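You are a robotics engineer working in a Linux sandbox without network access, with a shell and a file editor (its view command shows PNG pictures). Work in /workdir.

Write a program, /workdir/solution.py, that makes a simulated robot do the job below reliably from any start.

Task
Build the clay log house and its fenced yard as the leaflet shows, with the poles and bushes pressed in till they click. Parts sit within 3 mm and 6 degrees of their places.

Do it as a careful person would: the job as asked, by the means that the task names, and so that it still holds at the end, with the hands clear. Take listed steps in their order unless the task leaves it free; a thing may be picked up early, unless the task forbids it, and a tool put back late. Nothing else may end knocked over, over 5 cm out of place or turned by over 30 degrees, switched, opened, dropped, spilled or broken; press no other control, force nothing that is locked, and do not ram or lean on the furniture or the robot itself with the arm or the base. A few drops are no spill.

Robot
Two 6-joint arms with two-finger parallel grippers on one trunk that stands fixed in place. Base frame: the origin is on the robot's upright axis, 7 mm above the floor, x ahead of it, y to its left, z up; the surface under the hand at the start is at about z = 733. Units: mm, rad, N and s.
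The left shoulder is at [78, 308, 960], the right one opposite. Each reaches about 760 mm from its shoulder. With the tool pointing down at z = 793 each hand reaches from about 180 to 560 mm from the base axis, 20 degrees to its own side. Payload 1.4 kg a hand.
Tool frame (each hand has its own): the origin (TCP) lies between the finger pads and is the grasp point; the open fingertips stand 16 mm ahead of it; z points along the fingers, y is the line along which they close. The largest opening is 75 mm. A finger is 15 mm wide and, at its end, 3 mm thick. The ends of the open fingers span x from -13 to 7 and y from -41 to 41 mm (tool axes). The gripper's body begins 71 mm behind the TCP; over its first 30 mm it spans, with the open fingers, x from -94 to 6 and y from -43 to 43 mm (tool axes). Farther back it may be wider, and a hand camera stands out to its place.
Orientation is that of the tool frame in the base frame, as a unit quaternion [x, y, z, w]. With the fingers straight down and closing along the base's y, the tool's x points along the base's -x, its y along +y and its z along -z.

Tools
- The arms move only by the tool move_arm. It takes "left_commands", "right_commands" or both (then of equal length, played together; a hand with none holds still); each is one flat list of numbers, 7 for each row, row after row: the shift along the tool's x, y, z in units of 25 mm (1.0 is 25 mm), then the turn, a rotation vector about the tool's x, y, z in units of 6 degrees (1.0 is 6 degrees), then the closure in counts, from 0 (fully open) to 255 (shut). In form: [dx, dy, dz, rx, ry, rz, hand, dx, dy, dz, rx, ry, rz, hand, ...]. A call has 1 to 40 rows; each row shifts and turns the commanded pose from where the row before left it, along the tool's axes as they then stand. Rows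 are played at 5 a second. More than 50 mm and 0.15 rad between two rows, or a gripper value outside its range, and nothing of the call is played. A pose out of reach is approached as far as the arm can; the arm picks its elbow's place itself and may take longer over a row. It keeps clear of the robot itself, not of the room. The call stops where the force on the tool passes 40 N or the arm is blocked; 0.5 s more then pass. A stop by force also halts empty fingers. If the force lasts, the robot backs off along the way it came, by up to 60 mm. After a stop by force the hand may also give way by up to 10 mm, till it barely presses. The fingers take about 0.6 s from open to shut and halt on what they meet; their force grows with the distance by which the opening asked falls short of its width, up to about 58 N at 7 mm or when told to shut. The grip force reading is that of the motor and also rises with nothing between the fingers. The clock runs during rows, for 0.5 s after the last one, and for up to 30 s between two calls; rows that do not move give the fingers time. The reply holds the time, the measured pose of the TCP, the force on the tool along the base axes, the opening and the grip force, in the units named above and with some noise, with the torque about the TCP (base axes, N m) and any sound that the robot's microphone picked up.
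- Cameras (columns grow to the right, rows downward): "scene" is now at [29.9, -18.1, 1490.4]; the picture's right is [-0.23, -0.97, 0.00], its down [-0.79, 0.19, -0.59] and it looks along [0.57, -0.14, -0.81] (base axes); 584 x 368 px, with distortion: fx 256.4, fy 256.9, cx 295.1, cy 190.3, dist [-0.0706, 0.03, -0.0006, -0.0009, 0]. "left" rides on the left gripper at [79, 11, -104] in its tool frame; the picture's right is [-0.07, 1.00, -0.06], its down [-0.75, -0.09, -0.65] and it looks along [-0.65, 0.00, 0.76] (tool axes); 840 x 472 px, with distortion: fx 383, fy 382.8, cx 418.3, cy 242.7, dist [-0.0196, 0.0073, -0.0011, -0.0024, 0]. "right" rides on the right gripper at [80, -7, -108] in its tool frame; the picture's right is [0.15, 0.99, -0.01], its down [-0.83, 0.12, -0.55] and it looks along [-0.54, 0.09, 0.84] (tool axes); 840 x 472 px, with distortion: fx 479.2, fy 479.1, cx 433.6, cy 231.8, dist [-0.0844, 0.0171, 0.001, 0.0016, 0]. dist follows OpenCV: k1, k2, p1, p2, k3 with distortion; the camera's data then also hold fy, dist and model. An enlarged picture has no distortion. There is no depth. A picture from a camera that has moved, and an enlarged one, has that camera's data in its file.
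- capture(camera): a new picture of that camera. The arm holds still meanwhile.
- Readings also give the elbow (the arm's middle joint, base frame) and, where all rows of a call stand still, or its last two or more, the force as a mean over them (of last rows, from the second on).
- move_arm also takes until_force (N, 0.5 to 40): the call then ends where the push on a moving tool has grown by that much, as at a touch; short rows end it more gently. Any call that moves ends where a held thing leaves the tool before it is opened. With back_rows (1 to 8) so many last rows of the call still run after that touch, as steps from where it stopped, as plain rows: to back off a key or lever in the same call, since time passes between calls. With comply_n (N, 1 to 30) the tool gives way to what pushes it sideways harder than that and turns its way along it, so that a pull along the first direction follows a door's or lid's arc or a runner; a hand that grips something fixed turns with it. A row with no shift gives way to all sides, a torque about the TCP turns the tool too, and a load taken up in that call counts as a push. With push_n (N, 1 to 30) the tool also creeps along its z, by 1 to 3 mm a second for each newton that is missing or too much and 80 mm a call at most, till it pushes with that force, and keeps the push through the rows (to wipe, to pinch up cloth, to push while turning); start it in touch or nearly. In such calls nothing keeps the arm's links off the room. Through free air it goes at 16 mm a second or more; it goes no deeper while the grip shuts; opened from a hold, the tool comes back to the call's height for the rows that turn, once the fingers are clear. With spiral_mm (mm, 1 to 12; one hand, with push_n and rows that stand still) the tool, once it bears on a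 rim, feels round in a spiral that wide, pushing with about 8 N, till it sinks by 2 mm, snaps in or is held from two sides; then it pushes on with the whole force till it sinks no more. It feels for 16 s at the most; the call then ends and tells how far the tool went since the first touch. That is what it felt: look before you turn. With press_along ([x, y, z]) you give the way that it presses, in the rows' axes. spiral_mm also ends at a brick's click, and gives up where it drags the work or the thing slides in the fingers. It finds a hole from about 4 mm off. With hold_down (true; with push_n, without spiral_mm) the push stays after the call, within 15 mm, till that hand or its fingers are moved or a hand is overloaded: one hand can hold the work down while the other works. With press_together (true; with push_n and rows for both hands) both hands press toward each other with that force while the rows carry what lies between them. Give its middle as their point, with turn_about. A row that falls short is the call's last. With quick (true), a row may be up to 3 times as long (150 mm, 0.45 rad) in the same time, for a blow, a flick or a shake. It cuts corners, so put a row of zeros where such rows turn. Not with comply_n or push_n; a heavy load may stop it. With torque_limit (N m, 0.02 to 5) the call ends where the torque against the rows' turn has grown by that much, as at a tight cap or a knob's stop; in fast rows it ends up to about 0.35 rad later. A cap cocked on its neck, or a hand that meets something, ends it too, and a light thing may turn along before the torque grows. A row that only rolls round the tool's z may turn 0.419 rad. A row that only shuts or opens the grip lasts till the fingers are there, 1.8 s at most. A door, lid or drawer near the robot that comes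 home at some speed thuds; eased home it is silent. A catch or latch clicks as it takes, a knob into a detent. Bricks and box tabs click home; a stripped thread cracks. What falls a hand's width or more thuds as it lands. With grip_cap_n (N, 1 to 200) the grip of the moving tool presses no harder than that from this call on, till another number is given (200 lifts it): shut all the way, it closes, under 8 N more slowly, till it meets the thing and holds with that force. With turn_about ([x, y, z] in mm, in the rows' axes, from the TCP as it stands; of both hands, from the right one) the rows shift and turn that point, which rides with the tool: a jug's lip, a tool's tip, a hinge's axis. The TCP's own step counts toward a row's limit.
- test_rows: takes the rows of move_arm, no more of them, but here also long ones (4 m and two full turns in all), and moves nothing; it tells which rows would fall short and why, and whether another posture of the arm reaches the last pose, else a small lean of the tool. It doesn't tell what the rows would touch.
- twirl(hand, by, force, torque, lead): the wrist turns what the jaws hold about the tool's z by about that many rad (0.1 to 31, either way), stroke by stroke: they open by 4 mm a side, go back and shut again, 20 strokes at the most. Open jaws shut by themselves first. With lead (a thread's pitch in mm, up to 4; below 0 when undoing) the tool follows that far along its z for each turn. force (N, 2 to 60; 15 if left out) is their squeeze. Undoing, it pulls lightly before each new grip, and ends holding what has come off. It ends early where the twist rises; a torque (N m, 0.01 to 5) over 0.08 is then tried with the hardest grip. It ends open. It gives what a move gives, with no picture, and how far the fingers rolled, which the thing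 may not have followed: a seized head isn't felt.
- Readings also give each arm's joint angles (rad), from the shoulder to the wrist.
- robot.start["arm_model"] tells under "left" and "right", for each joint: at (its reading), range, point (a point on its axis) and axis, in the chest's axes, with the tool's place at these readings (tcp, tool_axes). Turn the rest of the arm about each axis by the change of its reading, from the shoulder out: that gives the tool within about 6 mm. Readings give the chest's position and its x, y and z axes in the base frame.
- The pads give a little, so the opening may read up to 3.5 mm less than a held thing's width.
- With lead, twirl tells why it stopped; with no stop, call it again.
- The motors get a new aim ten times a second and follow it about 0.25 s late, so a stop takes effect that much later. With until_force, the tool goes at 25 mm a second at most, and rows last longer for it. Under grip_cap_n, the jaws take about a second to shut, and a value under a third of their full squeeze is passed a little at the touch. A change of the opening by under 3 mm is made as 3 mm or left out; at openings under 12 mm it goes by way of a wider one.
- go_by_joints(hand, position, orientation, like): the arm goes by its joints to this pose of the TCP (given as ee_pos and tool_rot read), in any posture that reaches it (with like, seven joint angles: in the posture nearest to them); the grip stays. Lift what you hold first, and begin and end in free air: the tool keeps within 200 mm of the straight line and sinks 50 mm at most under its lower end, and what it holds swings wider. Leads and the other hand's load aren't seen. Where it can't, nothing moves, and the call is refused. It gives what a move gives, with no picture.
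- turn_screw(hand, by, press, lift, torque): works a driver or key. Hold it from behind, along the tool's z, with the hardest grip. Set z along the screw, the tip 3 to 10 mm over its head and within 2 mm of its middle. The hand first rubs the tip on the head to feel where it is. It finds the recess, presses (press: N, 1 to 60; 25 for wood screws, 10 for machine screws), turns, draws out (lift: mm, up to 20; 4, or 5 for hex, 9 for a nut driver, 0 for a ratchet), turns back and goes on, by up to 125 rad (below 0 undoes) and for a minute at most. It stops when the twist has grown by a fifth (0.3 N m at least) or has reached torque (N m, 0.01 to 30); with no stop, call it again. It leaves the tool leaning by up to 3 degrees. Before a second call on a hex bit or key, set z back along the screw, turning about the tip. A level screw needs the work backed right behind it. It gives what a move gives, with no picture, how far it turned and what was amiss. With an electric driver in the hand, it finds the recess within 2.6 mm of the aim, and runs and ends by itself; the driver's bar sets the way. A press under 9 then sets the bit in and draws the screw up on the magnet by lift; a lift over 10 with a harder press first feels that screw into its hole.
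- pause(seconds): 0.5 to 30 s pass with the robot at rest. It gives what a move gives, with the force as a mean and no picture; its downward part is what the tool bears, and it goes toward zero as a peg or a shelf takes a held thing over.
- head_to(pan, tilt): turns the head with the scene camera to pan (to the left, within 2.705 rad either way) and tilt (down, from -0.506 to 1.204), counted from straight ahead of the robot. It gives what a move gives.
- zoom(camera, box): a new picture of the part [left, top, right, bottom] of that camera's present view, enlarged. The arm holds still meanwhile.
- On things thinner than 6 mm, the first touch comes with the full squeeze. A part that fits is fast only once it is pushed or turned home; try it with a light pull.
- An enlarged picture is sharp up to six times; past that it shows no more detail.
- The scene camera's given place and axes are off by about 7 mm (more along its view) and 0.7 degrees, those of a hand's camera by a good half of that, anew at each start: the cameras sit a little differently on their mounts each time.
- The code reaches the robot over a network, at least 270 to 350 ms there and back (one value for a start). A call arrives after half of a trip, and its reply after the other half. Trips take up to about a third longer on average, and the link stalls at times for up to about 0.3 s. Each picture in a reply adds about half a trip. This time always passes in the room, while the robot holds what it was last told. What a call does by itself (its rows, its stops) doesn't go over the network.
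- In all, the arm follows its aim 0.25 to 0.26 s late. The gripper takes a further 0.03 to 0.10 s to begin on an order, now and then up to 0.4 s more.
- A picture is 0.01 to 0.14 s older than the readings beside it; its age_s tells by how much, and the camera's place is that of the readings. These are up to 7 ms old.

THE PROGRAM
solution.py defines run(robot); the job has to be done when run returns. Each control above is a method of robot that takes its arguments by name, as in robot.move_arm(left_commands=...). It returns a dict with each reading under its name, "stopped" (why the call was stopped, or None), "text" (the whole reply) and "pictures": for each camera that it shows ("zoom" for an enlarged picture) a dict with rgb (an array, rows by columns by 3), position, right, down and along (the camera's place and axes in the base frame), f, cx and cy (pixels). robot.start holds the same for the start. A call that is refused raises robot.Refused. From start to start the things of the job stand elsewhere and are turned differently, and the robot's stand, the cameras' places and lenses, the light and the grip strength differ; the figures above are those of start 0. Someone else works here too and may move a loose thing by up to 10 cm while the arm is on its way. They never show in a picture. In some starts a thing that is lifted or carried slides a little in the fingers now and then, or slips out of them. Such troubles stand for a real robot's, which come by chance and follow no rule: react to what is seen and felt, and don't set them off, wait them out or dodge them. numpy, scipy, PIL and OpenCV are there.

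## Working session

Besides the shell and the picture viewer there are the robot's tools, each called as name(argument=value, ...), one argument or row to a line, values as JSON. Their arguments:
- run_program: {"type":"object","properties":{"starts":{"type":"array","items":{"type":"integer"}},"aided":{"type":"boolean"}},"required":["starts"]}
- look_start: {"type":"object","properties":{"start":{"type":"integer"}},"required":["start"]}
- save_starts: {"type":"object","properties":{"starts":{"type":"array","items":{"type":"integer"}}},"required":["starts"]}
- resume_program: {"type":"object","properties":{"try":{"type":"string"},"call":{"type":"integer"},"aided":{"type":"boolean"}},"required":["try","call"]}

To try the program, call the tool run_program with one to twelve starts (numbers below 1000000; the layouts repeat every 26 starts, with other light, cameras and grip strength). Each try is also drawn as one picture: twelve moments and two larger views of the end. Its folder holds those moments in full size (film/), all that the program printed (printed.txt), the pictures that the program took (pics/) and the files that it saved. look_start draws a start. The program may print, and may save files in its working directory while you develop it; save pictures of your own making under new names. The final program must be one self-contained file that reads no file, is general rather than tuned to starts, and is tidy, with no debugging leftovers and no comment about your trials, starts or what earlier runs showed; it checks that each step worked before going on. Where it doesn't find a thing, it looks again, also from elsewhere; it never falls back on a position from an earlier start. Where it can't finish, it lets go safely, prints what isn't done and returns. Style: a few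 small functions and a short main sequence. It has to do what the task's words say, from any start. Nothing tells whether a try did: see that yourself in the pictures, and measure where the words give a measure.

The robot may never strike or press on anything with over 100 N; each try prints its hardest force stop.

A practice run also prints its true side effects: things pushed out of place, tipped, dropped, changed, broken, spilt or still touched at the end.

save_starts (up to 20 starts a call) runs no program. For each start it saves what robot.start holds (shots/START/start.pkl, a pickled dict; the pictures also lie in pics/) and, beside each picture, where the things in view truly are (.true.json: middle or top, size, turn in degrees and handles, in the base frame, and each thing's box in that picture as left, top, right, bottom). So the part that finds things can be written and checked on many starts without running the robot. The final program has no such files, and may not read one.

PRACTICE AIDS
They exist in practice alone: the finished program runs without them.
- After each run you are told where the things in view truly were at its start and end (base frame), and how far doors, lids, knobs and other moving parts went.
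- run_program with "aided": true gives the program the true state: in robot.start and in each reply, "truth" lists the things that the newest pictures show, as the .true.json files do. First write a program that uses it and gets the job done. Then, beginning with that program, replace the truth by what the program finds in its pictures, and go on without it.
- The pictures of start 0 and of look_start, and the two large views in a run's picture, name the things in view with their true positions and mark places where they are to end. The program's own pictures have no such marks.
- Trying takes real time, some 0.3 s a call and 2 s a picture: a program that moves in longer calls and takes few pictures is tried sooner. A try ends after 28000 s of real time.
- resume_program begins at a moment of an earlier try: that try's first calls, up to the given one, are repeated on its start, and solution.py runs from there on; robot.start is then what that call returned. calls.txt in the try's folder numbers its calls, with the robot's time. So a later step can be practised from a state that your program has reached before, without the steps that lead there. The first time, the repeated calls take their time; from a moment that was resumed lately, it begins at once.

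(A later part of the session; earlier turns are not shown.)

View /workdir/v/a.png

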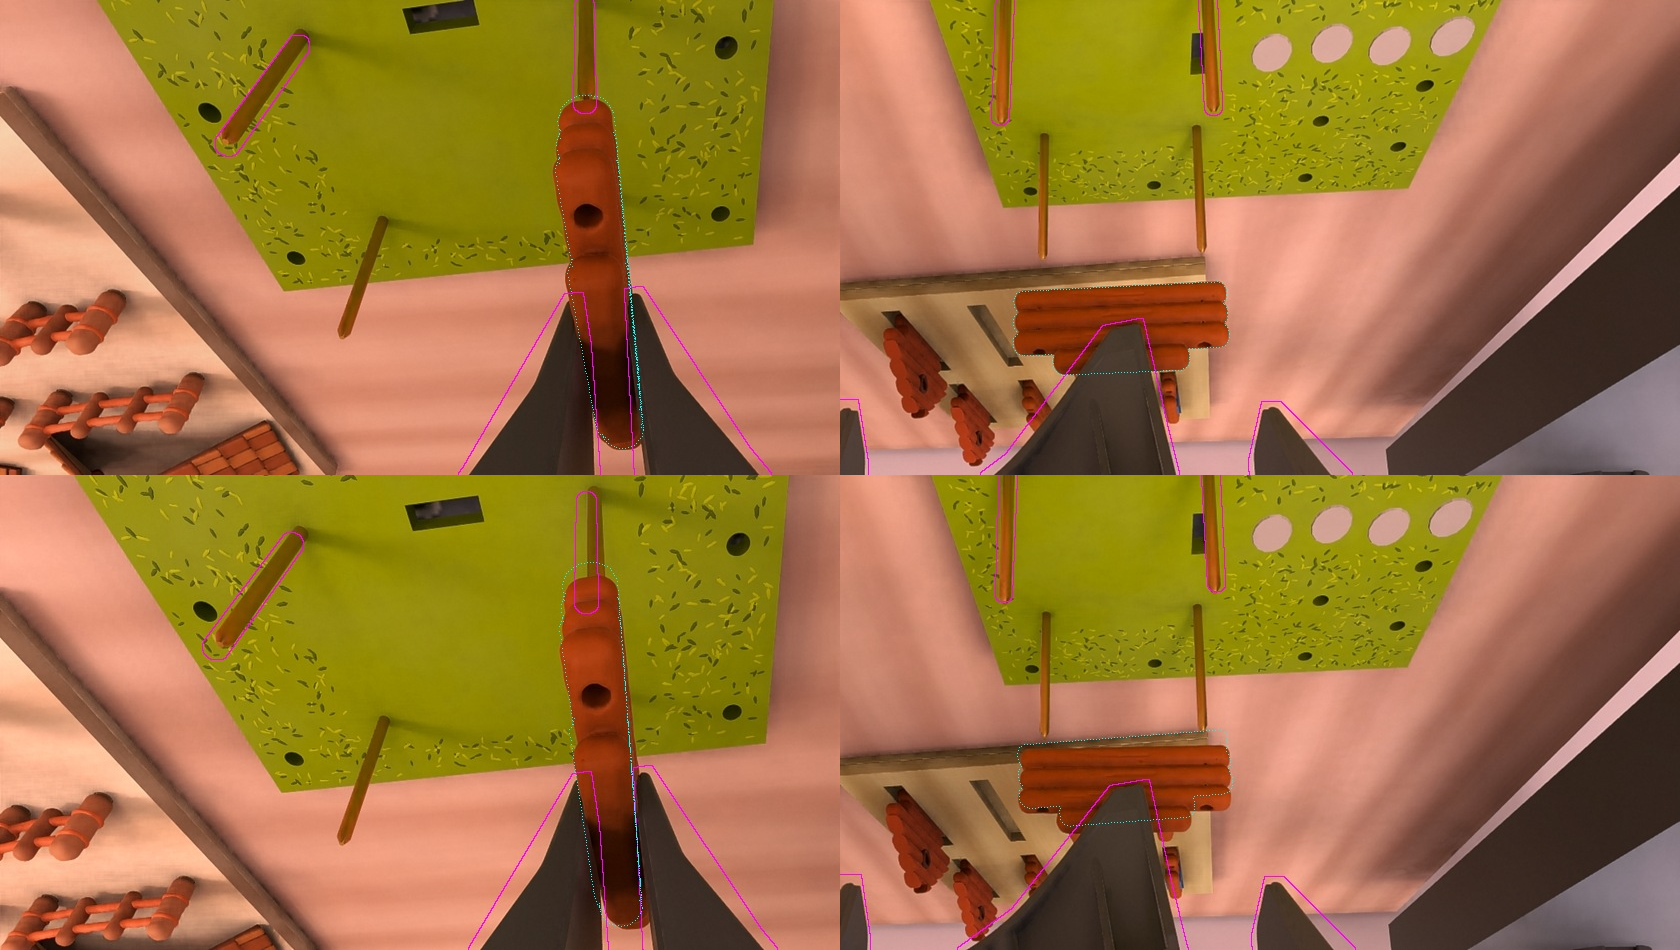

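```bash
cd /workdir && cat dev/t9.py && time python3 dev/t9.py $(seq 0 19) 2>&1 | cut -c1-260
```

```text
exec(open('/workdir/dev/env.py').read())
ims=[]
for s in [int(a) for a in sys.argv[2:]]:
    t=time.time(); sc=mkscene(s); arms=mkarms(s); A=arrangement(sc,arms); im=bgr(sc.plan.rgb)
    out=f'{s} '+' '.join(f'{b.kind[:4]}{w.astype(int)}' for b,w in A)+f' {time.time()-t:.1f}s'
    for b,w in A:
        rd=riders(b,sc.parts) if b.kind!='lawn' else []
        g=footprint([b],[(0,0),w],15); loose=[p for p in sc.parts if not any(p in riders(r,sc.parts) for r in sc.racks) and overlap(g,footprint([p]))]
        out+=' inway:'+','.join(p.kind[:4] for p in loose) if loose else ''
        cv2.polylines(im,[sc.plan.project(np.insert(footprint([b],[w])[:,0],2,sc.height+14,1)).astype(int)],True,(255,0,0),3)
        for p in loose: p.pose=shift(0,0,2000)@p.pose
        if b.kind=='lawn': sc.lawn.pose=shift(*w)@sc.lawn.pose
        else:
            for p in rd+[b]: p.pose=shift(*w)@p.pose
    t=time.time()
    for kind,place in chain(*STEPS):
        c=[p for p in sc.parts if p.kind==kind]; m=best_move(arms,sc.things,c,turns_of(kind,sc.lawn.pose@place))
        if m is None:
            if c[0].pose[2,3]<1500:
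                pk=[a.name[0] for a in arms if any(best_move([a],sc.things,[p],[p.pose]) for p in c)]; out+=f' FAIL {kind} pick{pk}'
            sc.parts.remove(c[0])
        else: sc.parts.remove(m[1])
        sc.built.append((kind,place))
    print(out,f'{time.time()-t:.1f}s'); ims.append(im[:700,:1400])
cv2.imwrite(f'v/{sys.argv[1]}.png',mont(ims,4,.33))
1 lawn[-177  -58] 0.0s FAIL bush pick['r'] FAIL beam pick[] 0.4s
2 yard[  0 -20] lawn[-215  -17] wall[-110    0] 0.2s inway:beam inway:bush FAIL door pick[] 0.2s
3 yard[-120 -110] lawn[-181 -149] wall[-20 -10] 0.1s inway:bush,bush 0.3s
4 wall[-140  -80] lawn[-167 -129] 0.1s inway:beam,bush,bush inway:beam,bush FAIL doorway wall pick[] FAIL roof half pick['l'] 0.2s
5 lawn[-164   40] wall[-60  20] 0.0s inway:lowe FAIL door pick[] FAIL beam pick[] FAIL roof half pick['r'] 0.2s
6 yard[-50 -20] lawn[-175  -80] wall[-60 -20] 0.2s inway:bush FAIL long fence pick[] FAIL roof half pick['r'] 0.2s
7 wall[-110   20] lawn[-166   72] yard[-10   0] 0.0s FAIL bush pick[] FAIL bush pick[] FAIL beam pick[] FAIL roof half pick['r'] 0.3s
8 lawn[-227   -8] wall[-180    0] yard[-20   0] 0.0s FAIL bush pick[] FAIL beam pick[] 0.3s
9 lawn[-162   33] wall[-130    0] 0.0s inway:lowe FAIL bush pick[] FAIL beam pick[] 0.4s
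10 lawn[-172   44] wall[-80  10] yard[-30   0] 0.0s inway:bush,bush inway:wind FAIL lower side wall pick[] FAIL beam pick[] 0.2s
11 yard[-100 -120] lawn[-166 -193] 0.8s inway:bush,bush inway:bush,bush FAIL door pick[] FAIL short fence pick['l', 'r'] 0.3s
12 yard[-20 -20] lawn[-204  -96] wall[-70   0] 0.0s FAIL roof half pick['r'] 0.2s
13 lawn[-212  111] wall[-140   60] 0.0s FAIL bush pick[] FAIL bush pick[] FAIL beam pick[] 0.2s
14 lawn[-212   44] wall[-120    0] 0.0s inway:beam,bush FAIL roof half pick['l'] 0.2s
15 lawn[-164  -72] yard[-50   0] 0.0s inway:bush FAIL beam pick[] 0.3s
16 lawn[-167  -25] wall[-100    0] yard[-20 -10] 0.0s inway:bush,bush FAIL beam pick[] FAIL roof half pick['l'] 0.2s
17 lawn[-162   12] wall[-70   0] yard[-20 -10] 0.0s inway:bush FAIL bush pick['r'] FAIL beam pick[] FAIL roof half pick['l'] 0.3s
18 lawn[-201  -56] wall[-90   0] 0.0s inway:door FAIL roof half pick['r'] 0.3s
19 lawn[-160  -43] yard[-80   0] 0.0s inway:beam,bush FAIL bush pick[] FAIL roof half pick['r'] 0.3s
real	0m7.987s
user	0m7.862s
sys	0m0.186s
```

View /workdir/v/0.png

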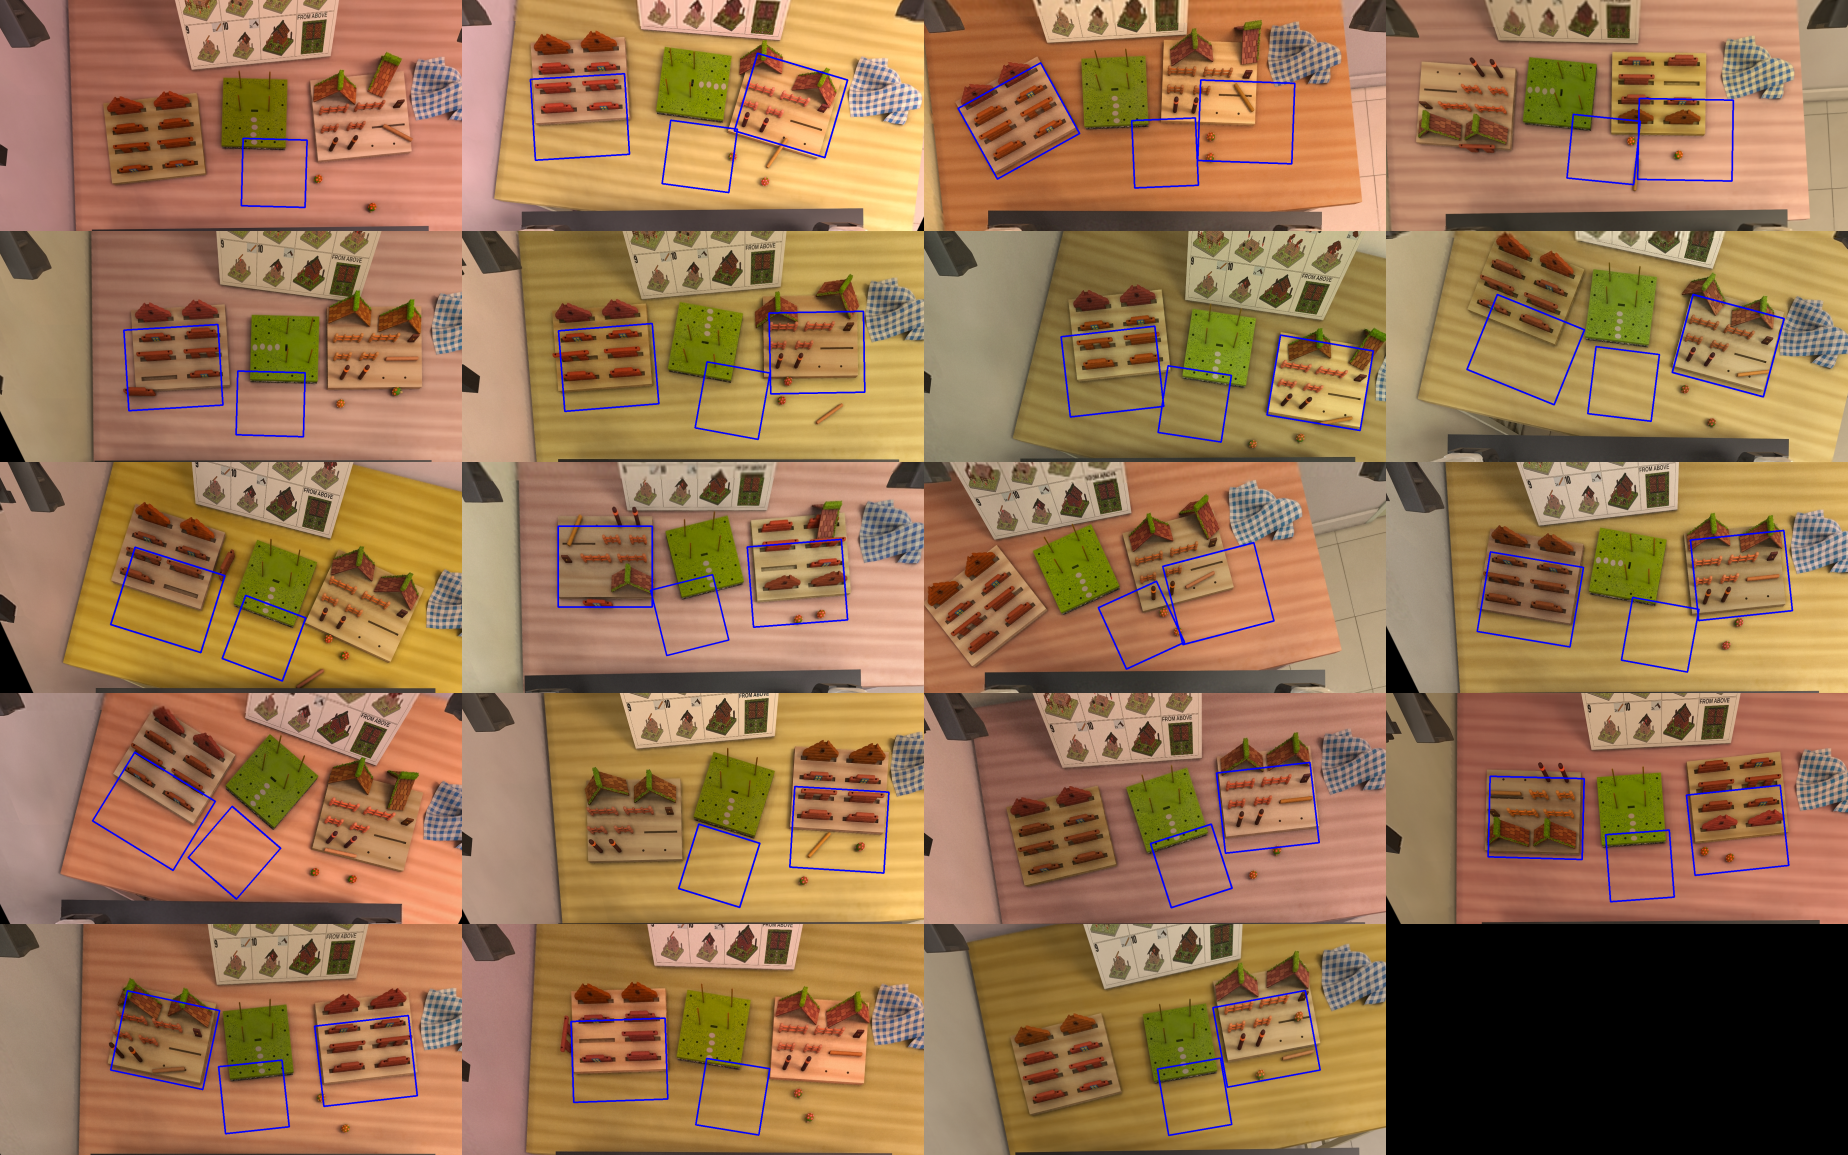

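```bash
cd /workdir && python3 - <<'EOF'
import pickle
D=pickle.load(open('runs/024_start1/log.pkl','rb'))
for n,(name,kw,r) in enumerate(D['replies']):
    if 'heard' in r['text']: print(n+1,[l for l in r['text'].split('\n') if 'heard' in l])
EOF
grep -v steer runs/024_start1/dbg.txt | cut -c1-130 | awk -F'[][ ]' '($2>=657 && $2<700) || ($2>=782 && $2<830) || $2>=878' | grep -v plunged
```

```text
650 ['heard: snap']
686 ['heard: snap']
ckpt 657
[657 855s] ===== pole right
[662 861s] examine #28 pole 0.63 [-5.  -3.4 -1.6  0.   1.3  0.2]
[664 864s] at [-1.1 -0.   0.3  0.   0.1  0.1]
[665 866s] gripped [-1.  -0.   0.3  0.1  0.   0.1] 11.1
[673 875s] measure #29 pole 0.69 [ 4.2 -2.9 -0.9  0.7 -0.1 -0.6]
[683 888s]  probe [ 1.3 -0.8  0.4 -0.5  0.5 -0.1]
[684 890s]  pushed 10 [ 0.2 -1.3 -0.6 -0.1 -0.2  0. ] [-0.8, -0.4, 9.6] []
[685 891s]  pushed 18 [-0.6 -1.  -2.5 -0.3 -0.   0. ] [-1.6, -1.1, 15.1] []
[686 893s]  pushed 26 [-0.4 -2.3 -4.9 -0.4  0.1 -0.1] [0.1, 0.1, 21.6] []
[687 896s]  pushed 32 [-2.4 -2.8 -6.7 -0.6  0.4  0. ] [-0.4, -0.1, 25.2] []
ckpt 782
[782 1026s] ===== window wall left
[787 1032s] examine #32 window wall 0.83 [-4.4  4.4 -2.3  0.7 -0.1 -0.1]
[790 1037s] at [-0.7 -0.7 -0.3 -0.3  0.5 -0.1]
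[791 1038s] gripped [-0.7 -0.9 -0.5 -0.3  0.3 -0. ] 10.0
[797 1046s] measure #33 window wall 0.39 [-0.3 10.  -4.3 -5.2 -0.3  1.3]
[806 1057s]  probe [ 0.  -0.8 27.2  0.4  0.1  0.2]
[816 1069s]  probe [ 0.   0.5 27.1 -0.   0.2  0. ]
[819 1070s] measure #34 window wall 0.37 [-2.1  3.3 -4.2 -4.5  1.6  3.1]
ckpt 878
[878 1143s] ===== window wall left
[883 1149s] examine #36 window wall 0.8 [-2.2  2.3 -3.5 -0.4  1.4 -0.3]
[888 1155s] at [-1.9 -0.1 -0.3  0.   0.6  0. ]
[889 1157s] gripped [ 0.   0.8 -0.3 -0.1  0.1  0.2] 10.0
[897 1167s] measure #37 window wall 0.63 [-4.5 -1.   0.2  1.7 -0.8  3.1]
[906 1179s]  probe [-0.9 -0.1 11.6  0.7  0.2  0.2]
[907 1180s]  pushed 4 [ 0.1  0.5 -0.4  0.   0.1  0.3] [0.2, -1.9, 7.2] []
ckpt 910
[910 1185s] ===== gable left
[918 1194s] examine #38 gable 0.66 [-4.6  3.2 -1.3  0.8 -0.6 -0.4]
[922 1200s] at [-0.3 -0.9 -0.3  0.   0.2 -0.1]
[923 1201s] gripped [ 0.  -1.1 -0.3 -0.2  0.1 -0.1] 10.0
[931 1212s] measure #39 gable 0.55 [-0.9  2.8 -2.2  1.7 -1.1 -0.9]
[940 1224s]  probe [ 2.4 -2.1  8.5  0.   0.2  0.4]
[950 1235s]  probe [ 0.6 -2.1  8.6  0.   0.  -0.1]
[954 1238s] measure #40 gable 0.61 [-1.2  1.6 -0.4 -1.4  1.3  3.1]
[963 1250s]  probe [-0.8 -0.7 -1.7  0.2  0.8  0.3]
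[964 1251s]  pushed 4 [-0.4 -0.8 -1.2 -0.1  0.1 -0.2] [4.1, -6.0, 3.8] []
ckpt 967
[967 1256s] ===== gable left
[974 1264s] examine #41 gable 0.71 [-1.7  2.4 -3.6  0.9 -0.2  0.1]
[976 1268s] at [-1.1 -0.9  0.6 -0.2  0.  -0.1]
[977 1269s] gripped [-0.8 -0.8  0.4  0.   0.   0. ] 10.0
[983 1276s] measure #42 gable 0.7 [2.4 1.1 0.9 1.4 0.8 0.3]
[995 1292s]  probe [10.  -4.5 -0.7 -1.4 -3.6 -0.2]
[996 1293s]  pushed 4 [ 9.6 -2.8 -0.9 -0.7 -1.5  0.1] [1.9, 0.2, 1.9] []
ckpt 1000
[1000 1298s] ===== beam None
ckpt 1000
[1000 1298s] ===== roof half None
ckpt 1000
[1000 1298s] ===== roof half right
[1005 1304s] examine #43 roof half 0.42 [-2.7 -3.  -1.3 -1.4  0.1  0.1]
[1008 1309s] at [ 0.3  0.3 -0.1 -0.1  0.1 -0. ]
[1009 1310s] gripped [ 0.7 -0.7 -0.7  0.   0.1 -0.1] 11.1
[1019 1322s] measure #44 roof half 0.39 [ 1.6  1.5 -4.3  0.7 -0.4  1.9]
[1028 1334s]  probe [-2.1 -1.9 -8.7 -1.1  1.2 -0.4]
[1029 1335s]  pushed 4 [-3.3 -2.2 -8.1 -0.9  1.2  0.1] [2.9, 3.5, 1.2] []
```

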